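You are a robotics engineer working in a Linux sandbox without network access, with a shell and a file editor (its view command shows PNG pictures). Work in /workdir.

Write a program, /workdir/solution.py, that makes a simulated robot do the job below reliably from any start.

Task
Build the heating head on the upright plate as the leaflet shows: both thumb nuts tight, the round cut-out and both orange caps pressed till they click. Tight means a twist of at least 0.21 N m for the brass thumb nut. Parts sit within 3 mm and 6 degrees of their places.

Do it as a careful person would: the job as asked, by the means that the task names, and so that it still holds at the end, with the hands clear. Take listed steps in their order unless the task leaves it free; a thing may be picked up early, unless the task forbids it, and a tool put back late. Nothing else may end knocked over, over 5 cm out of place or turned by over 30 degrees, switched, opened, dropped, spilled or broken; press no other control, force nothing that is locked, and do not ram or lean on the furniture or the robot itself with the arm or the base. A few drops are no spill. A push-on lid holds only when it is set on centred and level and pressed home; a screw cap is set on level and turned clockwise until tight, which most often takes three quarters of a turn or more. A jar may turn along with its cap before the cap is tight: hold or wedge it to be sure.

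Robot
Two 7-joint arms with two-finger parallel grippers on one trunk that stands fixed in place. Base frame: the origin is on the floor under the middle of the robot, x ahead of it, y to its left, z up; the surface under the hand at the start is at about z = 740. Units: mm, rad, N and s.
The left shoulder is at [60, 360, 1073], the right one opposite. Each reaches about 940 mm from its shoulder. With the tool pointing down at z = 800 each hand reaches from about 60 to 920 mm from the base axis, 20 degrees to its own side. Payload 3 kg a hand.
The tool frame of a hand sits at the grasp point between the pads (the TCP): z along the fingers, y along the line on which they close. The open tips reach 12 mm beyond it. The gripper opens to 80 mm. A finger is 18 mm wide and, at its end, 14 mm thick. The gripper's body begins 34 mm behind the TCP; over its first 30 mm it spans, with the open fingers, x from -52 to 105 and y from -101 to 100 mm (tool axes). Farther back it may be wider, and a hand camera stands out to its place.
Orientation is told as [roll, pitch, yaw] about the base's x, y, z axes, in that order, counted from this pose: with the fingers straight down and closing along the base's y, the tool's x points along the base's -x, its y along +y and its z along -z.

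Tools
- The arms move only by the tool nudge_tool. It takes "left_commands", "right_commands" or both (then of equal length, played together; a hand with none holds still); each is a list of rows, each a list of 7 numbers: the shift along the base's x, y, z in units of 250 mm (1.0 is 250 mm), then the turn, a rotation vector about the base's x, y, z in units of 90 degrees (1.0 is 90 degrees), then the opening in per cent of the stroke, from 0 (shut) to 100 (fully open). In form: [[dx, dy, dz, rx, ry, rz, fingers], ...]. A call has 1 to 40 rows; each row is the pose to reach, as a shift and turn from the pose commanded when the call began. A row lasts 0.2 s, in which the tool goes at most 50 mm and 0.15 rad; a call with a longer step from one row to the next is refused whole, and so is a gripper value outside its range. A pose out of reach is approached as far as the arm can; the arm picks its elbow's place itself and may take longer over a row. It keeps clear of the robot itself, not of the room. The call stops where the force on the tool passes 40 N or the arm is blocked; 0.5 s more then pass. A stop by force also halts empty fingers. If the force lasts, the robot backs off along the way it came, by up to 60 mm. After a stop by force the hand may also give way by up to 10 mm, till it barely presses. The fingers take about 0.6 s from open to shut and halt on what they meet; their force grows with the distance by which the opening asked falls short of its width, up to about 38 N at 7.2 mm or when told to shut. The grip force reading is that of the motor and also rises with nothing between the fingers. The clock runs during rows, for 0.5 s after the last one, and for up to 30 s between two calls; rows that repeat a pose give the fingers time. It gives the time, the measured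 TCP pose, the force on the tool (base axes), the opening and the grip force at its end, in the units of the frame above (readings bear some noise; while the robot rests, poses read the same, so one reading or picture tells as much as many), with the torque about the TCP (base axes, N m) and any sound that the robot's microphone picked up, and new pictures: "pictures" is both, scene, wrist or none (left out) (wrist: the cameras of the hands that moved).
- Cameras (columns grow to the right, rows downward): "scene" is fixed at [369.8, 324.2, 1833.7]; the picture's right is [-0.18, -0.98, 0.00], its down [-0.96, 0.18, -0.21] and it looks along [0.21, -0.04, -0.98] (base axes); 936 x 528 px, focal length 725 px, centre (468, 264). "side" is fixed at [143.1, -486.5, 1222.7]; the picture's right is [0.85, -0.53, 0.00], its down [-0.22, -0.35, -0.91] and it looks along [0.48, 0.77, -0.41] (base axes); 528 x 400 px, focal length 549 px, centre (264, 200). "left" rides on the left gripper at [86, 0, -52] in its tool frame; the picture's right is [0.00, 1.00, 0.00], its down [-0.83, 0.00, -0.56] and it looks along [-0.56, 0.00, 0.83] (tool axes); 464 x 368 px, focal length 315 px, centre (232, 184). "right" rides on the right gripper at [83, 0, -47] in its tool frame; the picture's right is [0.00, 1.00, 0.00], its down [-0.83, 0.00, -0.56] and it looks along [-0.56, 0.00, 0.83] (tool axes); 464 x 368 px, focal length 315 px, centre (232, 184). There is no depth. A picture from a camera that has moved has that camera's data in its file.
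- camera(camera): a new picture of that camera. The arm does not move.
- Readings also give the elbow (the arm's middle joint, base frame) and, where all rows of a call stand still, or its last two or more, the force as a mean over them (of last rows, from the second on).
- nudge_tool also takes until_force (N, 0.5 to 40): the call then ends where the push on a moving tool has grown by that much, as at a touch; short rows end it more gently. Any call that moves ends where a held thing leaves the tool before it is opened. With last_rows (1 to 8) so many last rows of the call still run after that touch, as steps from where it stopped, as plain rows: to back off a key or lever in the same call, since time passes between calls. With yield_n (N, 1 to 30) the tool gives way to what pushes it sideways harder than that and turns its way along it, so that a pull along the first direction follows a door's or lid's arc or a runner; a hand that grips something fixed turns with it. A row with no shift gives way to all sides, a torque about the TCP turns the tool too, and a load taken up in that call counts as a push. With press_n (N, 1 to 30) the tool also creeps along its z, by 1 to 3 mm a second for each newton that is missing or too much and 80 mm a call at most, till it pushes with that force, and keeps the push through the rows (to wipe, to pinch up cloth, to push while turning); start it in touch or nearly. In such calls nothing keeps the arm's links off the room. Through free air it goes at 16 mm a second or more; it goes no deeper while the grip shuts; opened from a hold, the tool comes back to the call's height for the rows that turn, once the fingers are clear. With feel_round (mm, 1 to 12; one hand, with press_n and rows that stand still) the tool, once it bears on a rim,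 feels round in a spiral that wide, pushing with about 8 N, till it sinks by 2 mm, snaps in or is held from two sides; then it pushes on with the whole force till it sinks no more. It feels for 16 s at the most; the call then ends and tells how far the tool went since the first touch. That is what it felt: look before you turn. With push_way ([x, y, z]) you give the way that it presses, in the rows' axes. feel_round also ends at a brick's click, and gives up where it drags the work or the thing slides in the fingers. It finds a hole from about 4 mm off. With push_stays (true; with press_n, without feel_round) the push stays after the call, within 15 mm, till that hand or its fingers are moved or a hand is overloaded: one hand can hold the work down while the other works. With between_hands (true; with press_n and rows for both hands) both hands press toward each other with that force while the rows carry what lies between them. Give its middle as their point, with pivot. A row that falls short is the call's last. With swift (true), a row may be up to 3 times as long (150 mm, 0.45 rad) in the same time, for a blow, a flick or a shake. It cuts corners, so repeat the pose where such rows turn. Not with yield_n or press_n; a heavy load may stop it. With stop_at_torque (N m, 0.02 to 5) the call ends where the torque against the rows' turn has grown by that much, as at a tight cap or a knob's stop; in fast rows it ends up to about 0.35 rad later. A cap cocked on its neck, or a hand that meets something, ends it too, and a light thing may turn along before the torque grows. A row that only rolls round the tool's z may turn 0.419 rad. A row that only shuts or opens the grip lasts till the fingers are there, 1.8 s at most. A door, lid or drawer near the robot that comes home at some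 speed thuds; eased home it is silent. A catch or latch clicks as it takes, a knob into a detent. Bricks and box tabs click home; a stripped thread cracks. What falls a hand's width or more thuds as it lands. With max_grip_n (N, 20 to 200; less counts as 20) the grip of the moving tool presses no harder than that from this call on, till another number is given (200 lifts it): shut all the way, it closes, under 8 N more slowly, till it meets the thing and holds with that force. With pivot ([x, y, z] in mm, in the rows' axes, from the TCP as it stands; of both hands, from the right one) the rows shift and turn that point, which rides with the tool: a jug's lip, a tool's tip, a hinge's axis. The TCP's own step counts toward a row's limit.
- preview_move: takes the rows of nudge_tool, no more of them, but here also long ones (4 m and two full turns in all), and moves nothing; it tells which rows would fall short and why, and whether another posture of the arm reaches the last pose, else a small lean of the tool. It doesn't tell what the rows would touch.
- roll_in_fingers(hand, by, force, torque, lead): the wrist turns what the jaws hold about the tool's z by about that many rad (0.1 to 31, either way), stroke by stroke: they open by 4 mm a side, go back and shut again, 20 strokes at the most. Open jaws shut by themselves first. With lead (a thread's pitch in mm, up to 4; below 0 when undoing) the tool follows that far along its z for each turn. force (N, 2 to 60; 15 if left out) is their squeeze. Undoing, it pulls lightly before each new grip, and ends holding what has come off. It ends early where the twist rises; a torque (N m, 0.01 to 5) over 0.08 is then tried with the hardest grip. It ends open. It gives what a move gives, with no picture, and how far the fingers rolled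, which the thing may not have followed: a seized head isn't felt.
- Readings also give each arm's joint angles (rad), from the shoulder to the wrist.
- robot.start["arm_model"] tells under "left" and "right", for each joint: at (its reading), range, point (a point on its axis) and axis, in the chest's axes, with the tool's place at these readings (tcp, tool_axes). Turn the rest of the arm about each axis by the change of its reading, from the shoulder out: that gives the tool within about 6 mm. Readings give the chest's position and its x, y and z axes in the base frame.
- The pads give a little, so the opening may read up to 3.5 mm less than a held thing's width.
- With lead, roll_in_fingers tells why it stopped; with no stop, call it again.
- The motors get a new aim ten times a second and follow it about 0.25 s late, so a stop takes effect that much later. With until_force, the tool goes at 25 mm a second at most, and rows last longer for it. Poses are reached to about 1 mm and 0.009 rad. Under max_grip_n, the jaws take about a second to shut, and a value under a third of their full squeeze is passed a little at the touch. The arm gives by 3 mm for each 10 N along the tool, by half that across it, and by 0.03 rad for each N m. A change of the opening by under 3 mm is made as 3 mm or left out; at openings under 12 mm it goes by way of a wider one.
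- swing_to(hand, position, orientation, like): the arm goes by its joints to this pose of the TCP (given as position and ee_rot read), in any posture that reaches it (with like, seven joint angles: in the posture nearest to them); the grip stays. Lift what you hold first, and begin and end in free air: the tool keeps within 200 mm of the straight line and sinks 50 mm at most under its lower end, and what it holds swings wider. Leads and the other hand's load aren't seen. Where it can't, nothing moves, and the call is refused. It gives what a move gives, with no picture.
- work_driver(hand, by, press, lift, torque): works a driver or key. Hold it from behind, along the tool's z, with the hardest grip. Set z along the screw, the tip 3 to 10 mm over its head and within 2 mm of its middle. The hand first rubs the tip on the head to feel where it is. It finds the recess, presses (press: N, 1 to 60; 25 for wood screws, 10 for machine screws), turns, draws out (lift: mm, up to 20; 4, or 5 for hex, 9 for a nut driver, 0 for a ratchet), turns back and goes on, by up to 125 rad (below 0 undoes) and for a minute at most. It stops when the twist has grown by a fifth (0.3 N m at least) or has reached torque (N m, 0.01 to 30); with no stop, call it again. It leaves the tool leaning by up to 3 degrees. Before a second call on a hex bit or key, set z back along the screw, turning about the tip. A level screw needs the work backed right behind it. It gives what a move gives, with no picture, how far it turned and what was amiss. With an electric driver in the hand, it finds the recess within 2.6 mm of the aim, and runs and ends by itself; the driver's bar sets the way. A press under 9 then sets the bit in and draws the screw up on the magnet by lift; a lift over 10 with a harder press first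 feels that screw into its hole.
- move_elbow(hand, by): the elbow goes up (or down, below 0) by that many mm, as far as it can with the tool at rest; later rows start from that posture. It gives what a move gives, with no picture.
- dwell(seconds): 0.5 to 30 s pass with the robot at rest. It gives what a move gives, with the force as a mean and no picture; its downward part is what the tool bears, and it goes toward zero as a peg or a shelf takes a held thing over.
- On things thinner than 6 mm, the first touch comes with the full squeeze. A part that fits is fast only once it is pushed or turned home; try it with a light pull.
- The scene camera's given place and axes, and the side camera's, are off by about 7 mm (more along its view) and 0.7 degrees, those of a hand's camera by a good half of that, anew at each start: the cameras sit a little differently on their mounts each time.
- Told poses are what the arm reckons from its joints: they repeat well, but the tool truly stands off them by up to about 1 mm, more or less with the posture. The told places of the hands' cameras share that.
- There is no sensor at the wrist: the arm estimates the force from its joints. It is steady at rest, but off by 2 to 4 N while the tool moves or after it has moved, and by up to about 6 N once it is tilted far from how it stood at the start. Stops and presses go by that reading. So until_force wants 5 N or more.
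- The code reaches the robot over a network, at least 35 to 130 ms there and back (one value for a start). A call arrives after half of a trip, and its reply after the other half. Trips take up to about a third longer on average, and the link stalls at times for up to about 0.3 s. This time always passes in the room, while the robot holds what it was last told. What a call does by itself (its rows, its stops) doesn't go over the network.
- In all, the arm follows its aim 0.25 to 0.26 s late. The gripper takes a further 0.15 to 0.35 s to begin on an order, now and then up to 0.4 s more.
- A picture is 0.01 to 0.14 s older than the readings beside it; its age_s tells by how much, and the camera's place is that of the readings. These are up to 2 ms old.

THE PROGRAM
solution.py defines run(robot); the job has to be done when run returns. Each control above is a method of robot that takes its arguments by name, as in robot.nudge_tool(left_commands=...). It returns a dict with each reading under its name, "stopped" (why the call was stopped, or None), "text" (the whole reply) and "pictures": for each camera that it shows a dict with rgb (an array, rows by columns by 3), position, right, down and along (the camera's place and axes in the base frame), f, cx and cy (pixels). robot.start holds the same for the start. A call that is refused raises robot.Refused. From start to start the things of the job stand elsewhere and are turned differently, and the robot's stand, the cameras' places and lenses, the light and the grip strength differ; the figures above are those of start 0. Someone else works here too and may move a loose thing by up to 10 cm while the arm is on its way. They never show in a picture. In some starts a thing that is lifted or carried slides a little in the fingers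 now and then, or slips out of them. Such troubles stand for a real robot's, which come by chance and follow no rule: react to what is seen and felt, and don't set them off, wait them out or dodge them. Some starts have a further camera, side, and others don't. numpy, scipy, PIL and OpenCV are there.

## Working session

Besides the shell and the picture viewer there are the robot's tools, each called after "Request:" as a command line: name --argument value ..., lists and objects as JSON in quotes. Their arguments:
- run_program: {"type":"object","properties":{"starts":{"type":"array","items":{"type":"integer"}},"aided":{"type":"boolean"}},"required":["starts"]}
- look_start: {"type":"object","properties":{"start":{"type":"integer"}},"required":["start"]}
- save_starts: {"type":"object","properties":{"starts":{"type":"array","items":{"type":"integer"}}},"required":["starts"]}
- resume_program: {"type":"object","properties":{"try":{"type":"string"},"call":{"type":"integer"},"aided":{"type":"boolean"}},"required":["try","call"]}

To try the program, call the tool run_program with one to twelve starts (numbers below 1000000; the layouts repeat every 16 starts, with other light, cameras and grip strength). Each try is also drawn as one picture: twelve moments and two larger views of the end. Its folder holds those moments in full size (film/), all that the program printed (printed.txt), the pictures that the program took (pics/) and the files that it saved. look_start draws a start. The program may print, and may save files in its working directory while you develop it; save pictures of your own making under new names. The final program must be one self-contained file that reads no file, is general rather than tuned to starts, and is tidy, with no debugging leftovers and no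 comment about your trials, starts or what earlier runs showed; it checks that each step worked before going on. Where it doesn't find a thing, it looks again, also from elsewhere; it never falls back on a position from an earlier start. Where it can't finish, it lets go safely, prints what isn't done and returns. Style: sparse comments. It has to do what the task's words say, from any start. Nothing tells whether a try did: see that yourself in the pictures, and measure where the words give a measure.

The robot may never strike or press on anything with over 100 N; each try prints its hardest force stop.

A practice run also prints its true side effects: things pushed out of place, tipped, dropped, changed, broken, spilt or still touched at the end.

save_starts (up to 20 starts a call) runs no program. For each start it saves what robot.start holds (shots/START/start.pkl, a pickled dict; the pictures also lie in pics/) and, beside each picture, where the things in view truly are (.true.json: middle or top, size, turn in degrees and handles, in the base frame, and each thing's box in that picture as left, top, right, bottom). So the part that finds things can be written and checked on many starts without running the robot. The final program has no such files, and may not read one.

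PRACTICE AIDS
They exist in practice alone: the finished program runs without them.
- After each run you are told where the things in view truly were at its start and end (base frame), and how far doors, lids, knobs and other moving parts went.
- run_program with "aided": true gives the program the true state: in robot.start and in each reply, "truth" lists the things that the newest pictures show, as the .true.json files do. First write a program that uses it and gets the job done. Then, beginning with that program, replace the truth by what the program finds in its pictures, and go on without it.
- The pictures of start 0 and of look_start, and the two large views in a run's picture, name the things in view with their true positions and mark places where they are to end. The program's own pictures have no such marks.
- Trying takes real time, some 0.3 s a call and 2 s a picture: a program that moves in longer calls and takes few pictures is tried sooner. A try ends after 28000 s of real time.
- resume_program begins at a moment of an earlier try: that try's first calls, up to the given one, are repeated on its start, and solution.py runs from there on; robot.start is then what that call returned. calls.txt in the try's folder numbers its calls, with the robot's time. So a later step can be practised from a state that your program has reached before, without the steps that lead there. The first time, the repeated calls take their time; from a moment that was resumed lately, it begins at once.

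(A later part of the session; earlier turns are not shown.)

```bash
cd /workdir && cat dev/net.py dev/pv.py dev/t4.py dev/lab_survey.py dev/t3.py dev/S.py dev/build.py dev/harness.py
```

```text
import os; os.environ['OPENBLAS_NUM_THREADS']='1'
import sys,time,pickle,glob
import numpy as np, cv2
cv2.setNumThreads(1)
from scipy.linalg.blas import sgemm
f4=np.float32
NC=22
C1,C2,C3,C4=24,32,40,40
SHAPES=dict(stem=(9,12,C1),e1=(9,C1,C1),dn2=(1,4*C1,C2),e2=(9,C2,C2),dn3=(1,4*C2,C3),e3=(9,C3,C3),dn4=(1,4*C3,C4),e4=(9,C4,C4),f4=(9,C4,C4),
            up3=(1,C4,C3),d3=(9,C3,C3),up2=(1,C3,C2),d2=(9,C2,C2),up1=(1,C2,C1),d1=(9,C1,32),head=(1,32,NC+3))
def init(r):
    P={}
    for k,(t,a,b) in SHAPES.items():
        g=.5 if k[0] in 'ef' or k in('d3','d2') or k[:2]=='up' else 1
        P[k]=(r.normal(0,g*np.sqrt(2/(t*a)),(t,a,b))).astype(f4); P[k+'b']=np.zeros(b,f4)
    return P
def s2d(x): n,h,w,c=x.shape; return x.reshape(n,h//2,2,w//2,2,c).transpose(0,1,3,2,4,5).reshape(n,h//2,w//2,4*c)
def d2s(x): n,h,w,c=x.shape; return x.reshape(n,h,w,2,2,c//4).transpose(0,1,3,2,4,5).reshape(n,2*h,2*w,c//4)
def padflat(x):
    n,h,w,c=x.shape; m=n*(h+1)*(w+1); b=np.zeros((m+2*(w+2),c),f4); b[w+2:w+2+m].reshape(n,h+1,w+1,c)[:,:h,:w]=x; return b,m
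def offs(w): return [(dy*(w+1)+dx) for dy in range(3) for dx in range(3)]
CH=1024
class Net:
    def __init__(s,P): s.P=P; s.G={k:np.zeros_like(v) for k,v in P.items()}
    def conv(s,k,x):
        W=s.P[k]; n,h,w,c=x.shape
        if len(W)==1:
            x=np.ascontiguousarray(x).reshape(-1,c); s.c[k]=x; y=x@W[0]; y+=s.P[k+'b']; return y.reshape(n,h,w,-1)
        b,m=padflat(x); s.c[k]=b; y=np.empty((m,W.shape[2]),f4); y[:]=s.P[k+'b']; O=offs(w); ch=min(CH,900000//(W.shape[1]*W.shape[2]))
        for a in range(0,m,ch):
            e=min(m,a+ch); yy=y[a:e].T
            for t,o in enumerate(O): sgemm(1.,W[t].T,b[a+o:e+o].T,1.,yy,overwrite_c=1)
        return y.reshape(n,h+1,w+1,-1)[:,:h,:w]
    def back(s,k,g,need=True):
        W=s.P[k]; n,h,w,c=g.shape; b=s.c[k]; G=s.G[k]
        if len(W)==1:
            g=np.ascontiguousarray(g).reshape(-1,c); G[0]+=b.T@g; s.G[k+'b']+=np.ones(len(g),f4)@g; return (g@W[0].T).reshape(n,h,w,-1)
        gb,m=padflat(g); O=offs(w); s.G[k+'b']+=np.ones(len(gb),f4)@gb; y=np.zeros((m,W.shape[1]),f4) if need else None; WT=np.ascontiguousarray(W.transpose(0,2,1)); ch=min(CH,900000//(W.shape[1]*W.shape[2]))
        for a in range(0,m,ch):
            e=min(m,a+ch); gg=gb[a+w+2:e+w+2].T
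            for t,o in enumerate(O): sgemm(1.,gg,b[a+o:e+o].T,1.,G[t].T,trans_b=1,overwrite_c=1)
            if need:
                yy=y[a:e].T
                for t,o in enumerate(O): sgemm(1.,WT[8-t].T,gb[a+o:e+o].T,1.,yy,overwrite_c=1)
        return y.reshape(n,h+1,w+1,-1)[:,:h,:w] if need else None
    def relu(s,k,y): y=np.maximum(y,f4(0)); s.c[k+'r']=y; return y
    def res(s,k,x): return s.relu(k,s.conv(k,x)+x)
    def up(s,k,x,e):
        y=s.conv(k,x); n,h,w,c=y.shape; return (e.reshape(n,h,2,w,2,c)+y[:,:,None,:,None]).reshape(e.shape)
    def forward(s,x):
        s.c={}
        e1=s.res('e1',s.relu('stem',s.conv('stem',s2d(x))))
        e2=s.res('e2',s.relu('dn2',s.conv('dn2',s2d(e1))))
        e3=s.res('e3',s.relu('dn3',s.conv('dn3',s2d(e2))))
        e4=s.res('f4',s.res('e4',s.relu('dn4',s.conv('dn4',s2d(e3)))))
        d=s.res('d2',s.up('up2',s.res('d3',s.up('up3',e4,e3)),e2))
        return s.conv('head',s.relu('d1',s.conv('d1',s.up('up1',d,e1))))
    def backward(s,g):
        R=lambda k,g:g*(s.c[k+'r']>0)
        def res(k,g): g=R(k,g); return s.back(k,g)+g
        def pool(g): g=g[:,::2]+g[:,1::2]; return g[:,:,::2]+g[:,:,1::2]
        g1=s.back('d1',R('d1',s.back('head',g)))
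        g2=res('d2',s.back('up1',pool(g1))); g3=res('d3',s.back('up2',pool(g2)))
        g=res('e4',res('f4',s.back('up3',pool(g3))))
        g=res('e3',d2s(s.back('dn4',R('dn4',g)))+g3)
        g=res('e2',d2s(s.back('dn3',R('dn3',g)))+g2)
        g=res('e1',d2s(s.back('dn2',R('dn2',g)))+g1)
        s.back('stem',R('stem',g),False)
MIX=np.array([[1,1,1],[6,-6,0],[3,3,-6]],f4).T
def features(rgb): return np.log((rgb.astype(f4)+30)/np.array([170,160,145],f4))@MIX
def softmax(z): z=np.exp(z-z.max(-1,keepdims=True)); return z/z.sum(-1,keepdims=True)
def predict(P,rgb):
    z=Net(P).forward(features(rgb)[None])[0]; return softmax(z[...,:NC]),softmax(z[...,NC:])
NOISE=np.random.default_rng(0).normal(size=(512,512,4)).astype(f4)
def augment(im,r,real=False):
    x=im.astype(f4)
    if r.random()<(.25 if real else .7): x=cv2.GaussianBlur(x,(0,0),r.uniform(.3,1.0 if real else 1.45))
    if r.random()<(.1 if real else .35): x=cv2.addWeighted(x,1+(k:=r.uniform(.2,1)),cv2.GaussianBlur(x,(0,0),r.uniform(.7,1.5)),-k,0)
    k=.7 if real else 1; sat=1+r.normal(0,.08*k); M=(np.eye(3)*sat+(1-sat)/3)*np.exp(r.normal(0,.022*k,3)+r.normal(0,.035*k)*np.array([1,0,-1])+r.normal(0,.12*k))
    x=cv2.transform(x,np.c_[M.T,np.full(3,r.normal(0,5*k))]); h,w=x.shape[:2]; a,b=r.integers(0,512-h,2); n=NOISE[a:a+h,b:b+w]
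    n=n[...,:3]*f4(r.uniform(0,1))+n[...,3:]*f4(r.uniform(.3,1))
    if r.random()<.5: n=cv2.GaussianBlur(n,(0,0),r.uniform(.4,.8))*f4(1.5)
    x+=n*f4(r.uniform(0,1)**1.5*(3 if real else 5.5)); return x.clip(0,255)
CW=np.array([.35,.7,.6,.8,2.2,.6,1.2,1.8,1.8,1.5,2,1,.8,1,1.6,2.6,1.2,2,1.8,1.8,.35,.7,0],f4)
class Data:
    def __init__(s,pattern,r,n=6): s.pat,s.r,s.n,s.pool=pattern,r,n,[]
    def get(s):
        if not s.pool:
            F=glob.glob(s.pat)
            for f in s.r.permutation(F)[:s.n]: s.pool+=pickle.load(open(f,'rb'))
            s.pool=[s.pool[i] for i in s.r.permutation(len(s.pool))]
        a,b=s.pool.pop(); return cv2.imdecode(np.frombuffer(a,'u1'),1),cv2.imdecode(np.frombuffer(b,'u1'),0)
CELL={}
def example(im,lab,r,n,real=False):
    x=augment(im,r,real); a,b=r.integers(0,im.shape[0]-n+1,2); x=x[a:a+n,b:b+n]; lab=lab[2*a:2*(a+n),2*b:2*(b+n)]
    if r.random()<.5: x=x[:,::-1]; lab=lab[:,::-1]
    if n not in CELL: i=np.arange(2*n)//4; CELL[n]=(i[:,None]*(n//2)+i)
    m=(n//2)**2; cls=np.minimum(lab//3,NC); c=np.bincount((CELL[n]*(NC+1)+cls).ravel(),minlength=m*(NC+1)).reshape(m,NC+1).astype(f4)/16
    k=np.bincount((CELL[n]*4+np.where((cls<2)|(cls>=20),3,lab%3)).ravel(),minlength=m*4).reshape(m,4).astype(f4)/16
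    w=cv2.dilate((c@CW).reshape(n//2,n//2),np.ones((3,3),'u1')).ravel()*(c[:,NC]==0)
    return features(x),c[:,:NC],k[:,:3],w
def ns(G):
    A=G/(np.linalg.norm(G)+1e-12); t=A.shape[0]>A.shape[1]
    if t: A=A.T
    for _ in range(5): B=A@A.T; A=3.4445*A+(-4.775*B+2.0315*B@B)@A
    return A.T if t else A
def quant(W,step):
    s=np.maximum(np.sqrt((W**2).mean())*step,1e-6); return np.round(W/s).clip(-127,127)*s
def train(out,minutes,lr,start=None,realp=0.,seed=0,batch=8,n=112,qstep=0,wd=.02):
    r=np.random.default_rng(seed); P=pickle.load(open(start,'rb')) if start else init(r); net=Net(P); O={}
    D=Data('/workdir/data/syn_*.pkl',r); DR=Data('/workdir/data/real_*.pkl',r); t0=time.process_time(); step=0; acc=np.zeros(3); last=0; one=np.ones(NC,f4)
    while (fr:=(time.process_time()-t0)/60/minutes)<1:
        step+=1; a=lr*min(step/100,1,(1-fr)/.7+.01)
        if qstep and fr>.5: net.P={k:(quant(v,qstep).astype(f4) if v.ndim==3 else v) for k,v in P.items()}
        for j in range(batch):
            real=r.random()<realp; x,c,k,w=example(*(DR if real else D).get(),r,n,real)
            z=net.forward(x[None]); sh=z.shape; z=z.reshape(-1,NC+3); e=np.exp(z.clip(-30,30)); p=e[:,:NC]/(e[:,:NC]@one)[:,None]; q=e[:,NC:]/(e[:,NC:]@one[:3])[:,None]; ks=(k@one[:3])[:,None]
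            g=np.empty_like(z); g[:,:NC]=p-c; g[:,NC:]=(q*ks-k)*(1+k[:,2:])*f4(.7); g*=w[:,None]/f4(len(w)*batch); g+=z*f4(2e-6/len(w)/batch); net.backward(g.reshape(sh))
            if j<3: acc+=((w@(c*np.log((c+1e-9)/(p+1e-9)))).sum()/len(w),(w@(k*np.log((k+1e-9)/(q*ks+1e-9)))).sum()/len(w),1)
        gn=np.sqrt(sum((g**2).sum() for g in net.G.values())); ref=gn if step==1 else .98*ref+.02*min(gn,3*ref); sc=f4(min(1,1.5*ref/gn))
        for k in SHAPES:
            g=np.vstack([net.G[k].reshape(-1,SHAPES[k][2]),net.G[k+'b']])*sc; net.G[k][:]=0; net.G[k+'b'][:]=0
            if step==1: O[k]=dict(M=g*0,V=g*0,L=g@g.T,R=g.T@g,QL=np.eye(len(g),dtype=f4),QR=np.eye(g.shape[1],dtype=f4))
            o=O[k]; o['M']+=(g-o['M'])*f4(.06); QL,QR=o['QL'],o['QR']; h=QL.T@g@QR; o['V']+=(h*h-o['V'])*f4(.01); v=o['V']/f4(1-.99**step)
            u=QL@((QL.T@o['M']@QR)/(np.sqrt(v+v.mean()*f4(1e-7))+f4(1e-12)))@QR.T*f4(a)
            P[k]-=u[:-1].reshape(P[k].shape)+f4(a*wd)*P[k]; P[k+'b']-=u[-1]
            o['L']+=(g@g.T-o['L'])*f4(.01); o['R']+=(g.T@g-o['R'])*f4(.01)
            if step%(10 if step<200 else 50)==3:
                NL,NR=(np.linalg.eigh(o[x].astype(float))[1].astype(f4) for x in 'LR'); o['V']=((NL.T@QL)**2)@o['V']@((QR.T@NR)**2); o['QL'],o['QR']=NL,NR
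        if time.time()-last>min(120,minutes*12):
            last=time.time(); print(f'{fr:.2f} step {step} loss {acc[0]/acc[2]:.4f} {acc[1]/acc[2]:.4f}',flush=True); acc[:]=0; pickle.dump(P,open(out,'wb'))
    pickle.dump(P,open(out,'wb'))
if __name__=='__main__': train(**eval('dict('+sys.argv[1]+')'))
"""helpers for offline perception tests"""
from S import *
import harness,json
from lib import sheet
from synth import PAL
SURVEY={s:(f'010_start{s}' if s in(19,20,22,23) else f'011_start{s}') for s in range(16,32)}
NAMES=dict(element='element',sensor='sensor',link='link',bead='bead',spacer='spacer',bush='bush',shield='shield',pad='pad',flange='flange',tag='tag',washer='washer',nut='nut',cap='cap',cutout='cut-out')
def truth(s):
    out=[]
    for f in glob.glob(f'/workdir/shots/{s%16}/pics/*.true.json'):
        for t in json.load(open(f))['things']:
            n=[k for k,v in NAMES.items() if t['name'].endswith(v)]
            if n and not any(o['centre']==t['centre'] for o in out): out.append(dict(t,name=n[0]))
    return out
def toolof(last): return pose(last['left_position'],Rotation.from_euler('xyz',last['left_ee_rot']).as_matrix())@DOWN
def told_mount(p): return inverse(toolof(p['last']))@pose(p['position'],Rotation.from_matrix(np.transpose([p['right'],p['down'],p['along']])).as_matrix())
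def mount_thing(M): return Thing('camera',M,True,prism(rectangle(1,1),-1,1,'background'))
def load_views(run,sel=lambda p:True):
    P=[p for p in harness.pics(run) if p['side']=='left' and sel(p)]; m=Camera(told_mount(P[0]),P[:20]); V=[]
    for p in P: v=View(p,toolof(p['last']),p['last']['left_width'],m); v.rgb=p['rgb']; v.n=p['n']; V.append(v)
    return V,m
def overlay(v,things,s=2,seg=False,fing=True):
    w=Window(v,(),(),detail=1); w.scale=2*s; w.backdrop=(-1,0,0.); o,l,_=w.draw(list(things)+[v.fingers]*fing); k=o*100+l
    im=(v.classes@PAL/255*(v.kinds/255@np.array([.7,1,.35]))[...,None]).clip(0,255).astype('u1') if seg else v.rgb
    im=cv2.resize(im,k.shape[::-1],interpolation=cv2.INTER_CUBIC); e=(k!=np.roll(k,1,0))|(k!=np.roll(k,1,1)); im[e]=(im[e]*.4+np.array([0,255,0])*.6); return im
def crop(v,things,t,n=120,s=2,**kw):
    im=np.pad(overlay(v,things,s,**kw),((n,n),(n,n),(0,0))); c=((v.project(t.centre,t.held)[0]+.5)*2*s).astype(int).clip(0,(464*s,368*s))+n
    return im[c[1]-n//2:c[1]+n//2,c[0]-n//2:c[0]+n//2]
def desc(t): return f'{t.name:8s}{t.centre} tilt {angle_between(t.pose[:3,2],Z)/DEG:.0f} yaw {heading(t.pose[:3,0] if abs(t.pose[2,2])>.7 else t.pose[:3,2])/DEG:.0f}'
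def load_scene(s):
    V,m=load_views(SURVEY[s]); K,m.pose=pickle.load(open(f'/workdir/data/scene_{s}.pk','rb')); return V,[Thing(n,p) for n,p in K]
def best_views(t,V,K,n=2):
    W=windows_on([t],V,K,detail=1); W.sort(key=lambda w:-agreement(t,[w])[1]); return [w.view for w in W[:n]]
from pv import *
from scipy.optimize import minimize
def mk(p):
    a,z0,z1,t,y0,y1,cx,cz,k=p; across=turn(X,-90*DEG); mid=(0,-(z0+z1)/2); h=(z1-z0)/2
    O=rectangle(a,h)+mid; I=rectangle(a-cx,h-cz)+mid
    pad=(prism(O,y1,t,'rubber',SIDE)+band(loop(I,y0),loop(O,y1),'rubber',SIDE)+lid(I,y0,'rubber',SIDE,False)).at(across)
    tip=prism(O,t,14,'background',SIDE).at(across)
    body=band(loop(rectangle(10.5,5)+(0,k+14.5),-26),loop(rectangle(a,(15.5-k)/2)+(0,(15.5+k)/2),z0),'background',SIDE)
    one=pad+tip+body; return one
if __name__=='__main__':
    D=[]
    for s in range(16,32):
        V,K=load_scene(s)
        for v in V[20:24]:
            w=v.fingers.shape.corners[:,1].max()-25.5; v.fingers=Thing('f',np.eye(4),True,Mesh(np.zeros((1,3,3)),0))
            W=Window(v,(),(),detail=1); W.low=np.array([10,125.]); W.cells=np.array([212,59]); W.region=np.s_[125:,10:222]; W.scale=2; W.backdrop=(-1,0,0.); D.append((W,w,v.classes[W.region][...,1]/255))
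    def cost(p):
        one=mk(p); e=0
        for W,w,seen in D:
            m=one.at(shift(y=w)); o,l,_=W.draw([Thing('f',np.eye(4),True,m+m.at(turn(Z,np.pi)))]); d=cv2.resize(np.float32(l//3==1),W.cells,interpolation=cv2.INTER_AREA); e+=((d-seen)**2).sum()
        return e/len(D)
    p=np.array([9,-5.5,10,9,0,1.5,1,1,7.6]); c=cost(p); print(c)
    for st in(.6,.3,.15):
        for it in range(2):
            for i in range(len(p)):
                for sg in(1,-1):
                    while True:
                        q=p.copy(); q[i]+=sg*st; d=cost(q)
                        if d<c-.02: p,c=q,d
                        else: break
        print(p,c,flush=True)
    one=mk(p); ims=[]
    for W,w,seen in D[4:8]+D[48:52]:
        m=one.at(shift(y=w)); ims.append(overlay(W.view,[Thing('f',np.eye(4),True,m+m.at(turn(Z,np.pi)))],2)[500:])
    sheet(ims,'../v/a.png',cols=2)
from pv import *
from t3 import COUNTS,level
import S as SS
if 'boot' in sys.argv:
    KIN[CLASSES.index('shield'),CLASSES.index('clutter')]=True; KIN[CLASSES.index('tube'),CLASSES.index('clutter')]=True; KIN[CLASSES.index('plate'),CLASSES.index('leaflet')]=False
TIGHT=(15,15,.1,.001,.001,1)
def rest(t):
    a=angle_between(t.pose[:3,2],Z)/DEG
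    return STANDING if a<3 else LYING if abs(a-90)<7 and t.name in('cap','cutout') else FREE
def label(s):
    V,m=load_views(SURVEY[s]); A=V; V=V[:20]; tr=truth(s); e=np.array([t for t in tr if t['name']=='element'][0]['centre'])
    rack=shift(e[0]-30,e[1],740); K=[Thing('rack',rack),Thing('stand',rack@shift(53,-225)),Thing('board',rack@shift(0,-450))]
    for i in range(2):
        fit(K,windows_on(K,V,[],detail=1),[(.3,.3,.1,.001,.001,.001)]*3,(5,4,3,2,1.5),(3,3,3,.015,.015,.015))
    S=Search(V,K); lf=[]
    for dy in(-100,-50,0,50,100):
        t=Thing('leaflet',rack@shift(53+148,-225+dy)); W=windows_on([t],V,K,detail=1); fit([t],W,(30,30,.1,.001,.001,.2),(12,8,6,4,3,2)); lf.append((agreement(t,W)[0],dy,t))
    K.append(max(lf)[2]); sc={K[-1]:max(lf)[0]}
    for n,c in COUNTS.items():
        S=Search(V,K); mine=[t for t in tr if t['name']==n]
        for x in mine:
            cx=np.array(x['centre']); up=x['tilt']<3 and n not in('cap','cutout')
            if up:
                G=[]
                for a in ((90,-90) if n=='tag' else (90,)):
                    t=Thing(n,turn(Z,(x['yaw']+a)*DEG)); t.move([*(cx-t.centre),0,0,0]); z=x['foot_top_z'][0]; t.pose[2,3]=z; G.append((t,(1,1,.2,.003,.003,.02)))
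                W=windows_on([G[0][0]],V,K,detail=2)
                for t,sp in G: fit([t],W,sp,(2,1.5,1.2))
                a,t=max([(agreement(t,W)[0],t) for t,_ in G],key=lambda r:r[0])
            else:
                maps=[S.unexplained(w,n) for w in S.windows]; G=S.guesses(n,maps,cx)
                if not G: print('no guess',n); continue
                a,t=S.resolve(G,8)
                if norm(t.centre-cx)>2.5 or abs(angle_between(t.pose[:3,2],Z)/DEG-x['tilt'])>8: print('  off',s,desc(t),x['centre'],x['tilt'])
            K.append(t); S.add(t); sc[t]=a
        if len(mine)<c:
            r=[(a,t) for a,t in S.find(n,c-len(mine)+2) if t.centre[1]>-180][:c-len(mine)]
            for a,t in r: K.append(t); sc[t]=a
            if len(r)<c-len(mine): print('  MISSING',s,n)
    W=windows_on(K,V,[],detail=2); fit(K,W,[TIGHT if t.name in FIXTURES else (.7,.7,.1,.003,.003,.05) if rest(t)==STANDING else (2,2,.5,.05,.05,.1) for t in K],(2,1.5,1.2),(3,3,3,.015,.015,.015))
    print(s,m.pose[:3,3],' '.join(f'{t.name}:{sc.get(t,0):.2f}'+(f'/t{angle_between(t.pose[:3,2],Z)/DEG:.0f}' if t.pose[2,2]<.995 else '')+(f'{np.round(t.centre).astype(int)}' if not any(norm(t.centre-x["centre"])<2 for x in tr) else '') for t in K[3:]),flush=True)
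    pickle.dump(([(t.name,t.pose) for t in K],m.pose),open(f'/workdir/data/scene_{s}.pk','wb'))
if __name__=='__main__':
    for s in eval(sys.argv[1]): label(s)
from pv import *
COUNTS={"shield":1,"pad":1,"flange":1,"element":1,"nut":2,"tag":1,"bush":2,"link":1,"sensor":1,"bead":2,"cap":2,"cutout":1,"spacer":2,"washer":1}
def level(t):
    t.pose=shift(*t.pose[:2,3],TABLE)@turn(Z,heading(t.pose[:3,0]))
def detect(s):
    T0=time.process_time(); V,m=load_views(SURVEY[s]); A=V; V=V[:20]; known=[]; sc={}
    S=Search(V,known)
    for n in FIXTURES:
        for a,t in S.find(n): known.append(t); S.add(t); sc[t]=a
    for i in range(2):
        for t in known: level(t)
        W=windows_on(known,V,[],detail=1); fit(known,W,(15,15,.1,.001,.001,1),(3,2,1.5,1.2),(3,3,3,.015,.015,.015))
    S=Search(V,known); t1=time.process_time()-T0
    for n,c in COUNTS.items():
        for a,t in S.find(n,c): known.append(t); S.add(t); sc[t]=a
    tr=truth(s); out=[]
    for t in known:
        c=[x for x in tr if x['name']==t.name]; d=min([t.centre-x['centre'] for x in c],key=norm) if c else None
        tilt=angle_between(t.pose[:3,2],Z)/DEG
        out.append(f'{t.name}:{sc[t]:.2f}'+(f'/t{tilt:.0f}' if tilt>4 else '')+(f'/y{heading(t.pose[:3,0])/DEG:.0f}' if t.name in FIXTURES else '' if d is not None and np.abs(d).max()<1.3 else f'!{np.round(d,1)}' if d is not None and norm(d)<20 else f'@{np.round(t.centre).astype(int)}'))
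    miss=[n for n,c in COUNTS.items() if sum(t.name==n for t in known)<c]
    print(s,f'{t1:.0f}s {time.process_time()-T0:.0f}s',' '.join(out),'MISSING' if miss else '',miss or '',flush=True)
    pickle.dump(([(t.name,t.pose) for t in known],m.pose),open(f'/workdir/data/scene_{s}.pk','wb'))
if __name__=='__main__':
    for s in eval(sys.argv[1]): detect(s)
import os; os.environ['OPENBLAS_NUM_THREADS']='1'
import sys,glob,time,pickle; sys.path.insert(0,'/workdir/dev')
for _f in sorted(glob.glob('/workdir/src/*.py')): exec(compile(open(_f).read(),_f,'exec'))
WEIGHTS=open('/workdir/dev/weights.txt').read()
np.set_printoptions(precision=2,suppress=True,linewidth=170)
"""build.py NET [qstep] : writes dev/weights.txt ; build.py : concatenates src into solution.py"""
import sys,pickle,glob,lzma,base64,numpy as np
def pack(net,q):
    sys.path.insert(0,'/workdir/dev'); from net import SHAPES
    P=pickle.load(open(net,'rb')); out=b''
    for k in SHAPES:
        W=P[k]; s=np.maximum(np.sqrt((W**2).mean((0,1)))*q,np.abs(W).max((0,1))/126).clip(1e-4).astype('<f2')
        out+=np.round(W/s.astype('f4')).clip(-127,127).astype('i1').tobytes()+s.tobytes()+P[k+'b'].astype('<f2').tobytes()
    t=base64.b85encode(lzma.compress(out,format=lzma.FORMAT_XZ,filters=[dict(id=lzma.FILTER_LZMA2,preset=9,lc=0,lp=0,pb=0)])).decode()
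    open('/workdir/dev/weights.txt','w').write('\n'.join(t[i:i+120] for i in range(0,len(t),120))); print(len(out),len(t))
def source():
    return ''.join(open(f).read() for f in sorted(glob.glob('/workdir/src/*.py')))+'\n\nWEIGHTS = """\n'+open('/workdir/dev/weights.txt').read()+'\n"""\n'
if __name__=='__main__':
    if len(sys.argv)>1: pack(sys.argv[1],float(sys.argv[2]) if len(sys.argv)>2 else .04)
    else: open('/workdir/solution.py','w').write(source())
"""logging proxy for dev runs"""
import time,pickle,os,numpy as np,cv2
class Proxy:
    def __init__(s,robot,echo=False):
        s._r=robot; s.start=robot.start; s.Refused=robot.Refused; s.n=0; s.echo=echo; s.f=open('calls.log','w'); s.pk=open('log.pk','wb'); s.last=robot.start; s.t0=time.time()
        s.put(('start',{k:v for k,v in robot.start.items() if k!='pictures'}))
    def put(s,x): pickle.dump(x,s.pk); s.pk.flush()
    def note(s,*a):
        line=' '.join(str(np.round(x,2).tolist()) if isinstance(x,(np.ndarray,float,np.floating)) else str(x) for x in a)
        s.f.write('# '+line+'\n'); s.f.flush()
        if s.echo: print('#',line)
    def __getattr__(s,name):
        fn=getattr(s._r,name)
        def call(**kw):
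            s.n+=1
            try: o=fn(**kw)
            except s.Refused as e: s.note('REFUSED',name,str(e)[:300]); raise
            if name=='camera':
                for k,p in o['pictures'].items():
                    q={a:b for a,b in p.items() if a!='rgb'}; q['png']=cv2.imencode('.png',p['rgb'][...,::-1])[1].tobytes(); q.update(n=s.n,side=k,last={a:b for a,b in s.last.items() if a not in('pictures','text','arm_model')}); s.put(('pic',q))
                line=f'{s.n} camera {kw.get("camera")}'
            else:
                side='right' if 'right_commands' in kw or kw.get('hand')=='right' else 'left'; rows=kw.get(side+'_commands')
                if 'left_position' in o: s.last=o
                R=lambda k,d=1:' '.join(f'{x:.{d}f}' for x in np.atleast_1d(o.get(side+'_'+k,0)))
                opt=' '.join(f'{k}={np.round(v,2).tolist() if not isinstance(v,str) else v}' for k,v in kw.items() if not k.endswith('commands') and k not in('hand','like'))
                d=f'{len(rows)}r d=({" ".join(f"{x*250:.1f}" for x in rows[-1][:3])}) g={rows[-1][6]*.8:.1f}' if rows else name
                extra=' | '.join(l for l in o['text'].split('\n') if l and not l.startswith(('t:','left_','right_','chest','left joints','right joints','truth')))
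                line=f'{s.n} t={o.get("t",0):.0f} {side[0]} {d} {opt} -> ({R("position")}) rot({R("ee_rot",3)}) F({R("wrist_force")}) w={R("width")} gf={R("grasp_force",0)} {extra[:400]}'
                s.put(('call',dict(n=s.n,name=name,kw=kw,o={a:b for a,b in o.items() if a not in('pictures',)})))
            s.f.write(line+'\n'); s.f.flush()
            if s.echo: print(line)
            return o
        return call
def load(run):
    import glob
    f=open(glob.glob(f'/workdir/runs/{run}*/log.pk')[0],'rb'); out=[]
    while True:
        try: k,v=pickle.load(f)
        except Exception: return out
        if k=='pic': v['rgb']=cv2.imdecode(np.frombuffer(v.pop('png'),np.uint8),1)[...,::-1].copy()
        out.append((k,v))
def pics(run): return [v for k,v in load(run) if k=='pic']
```

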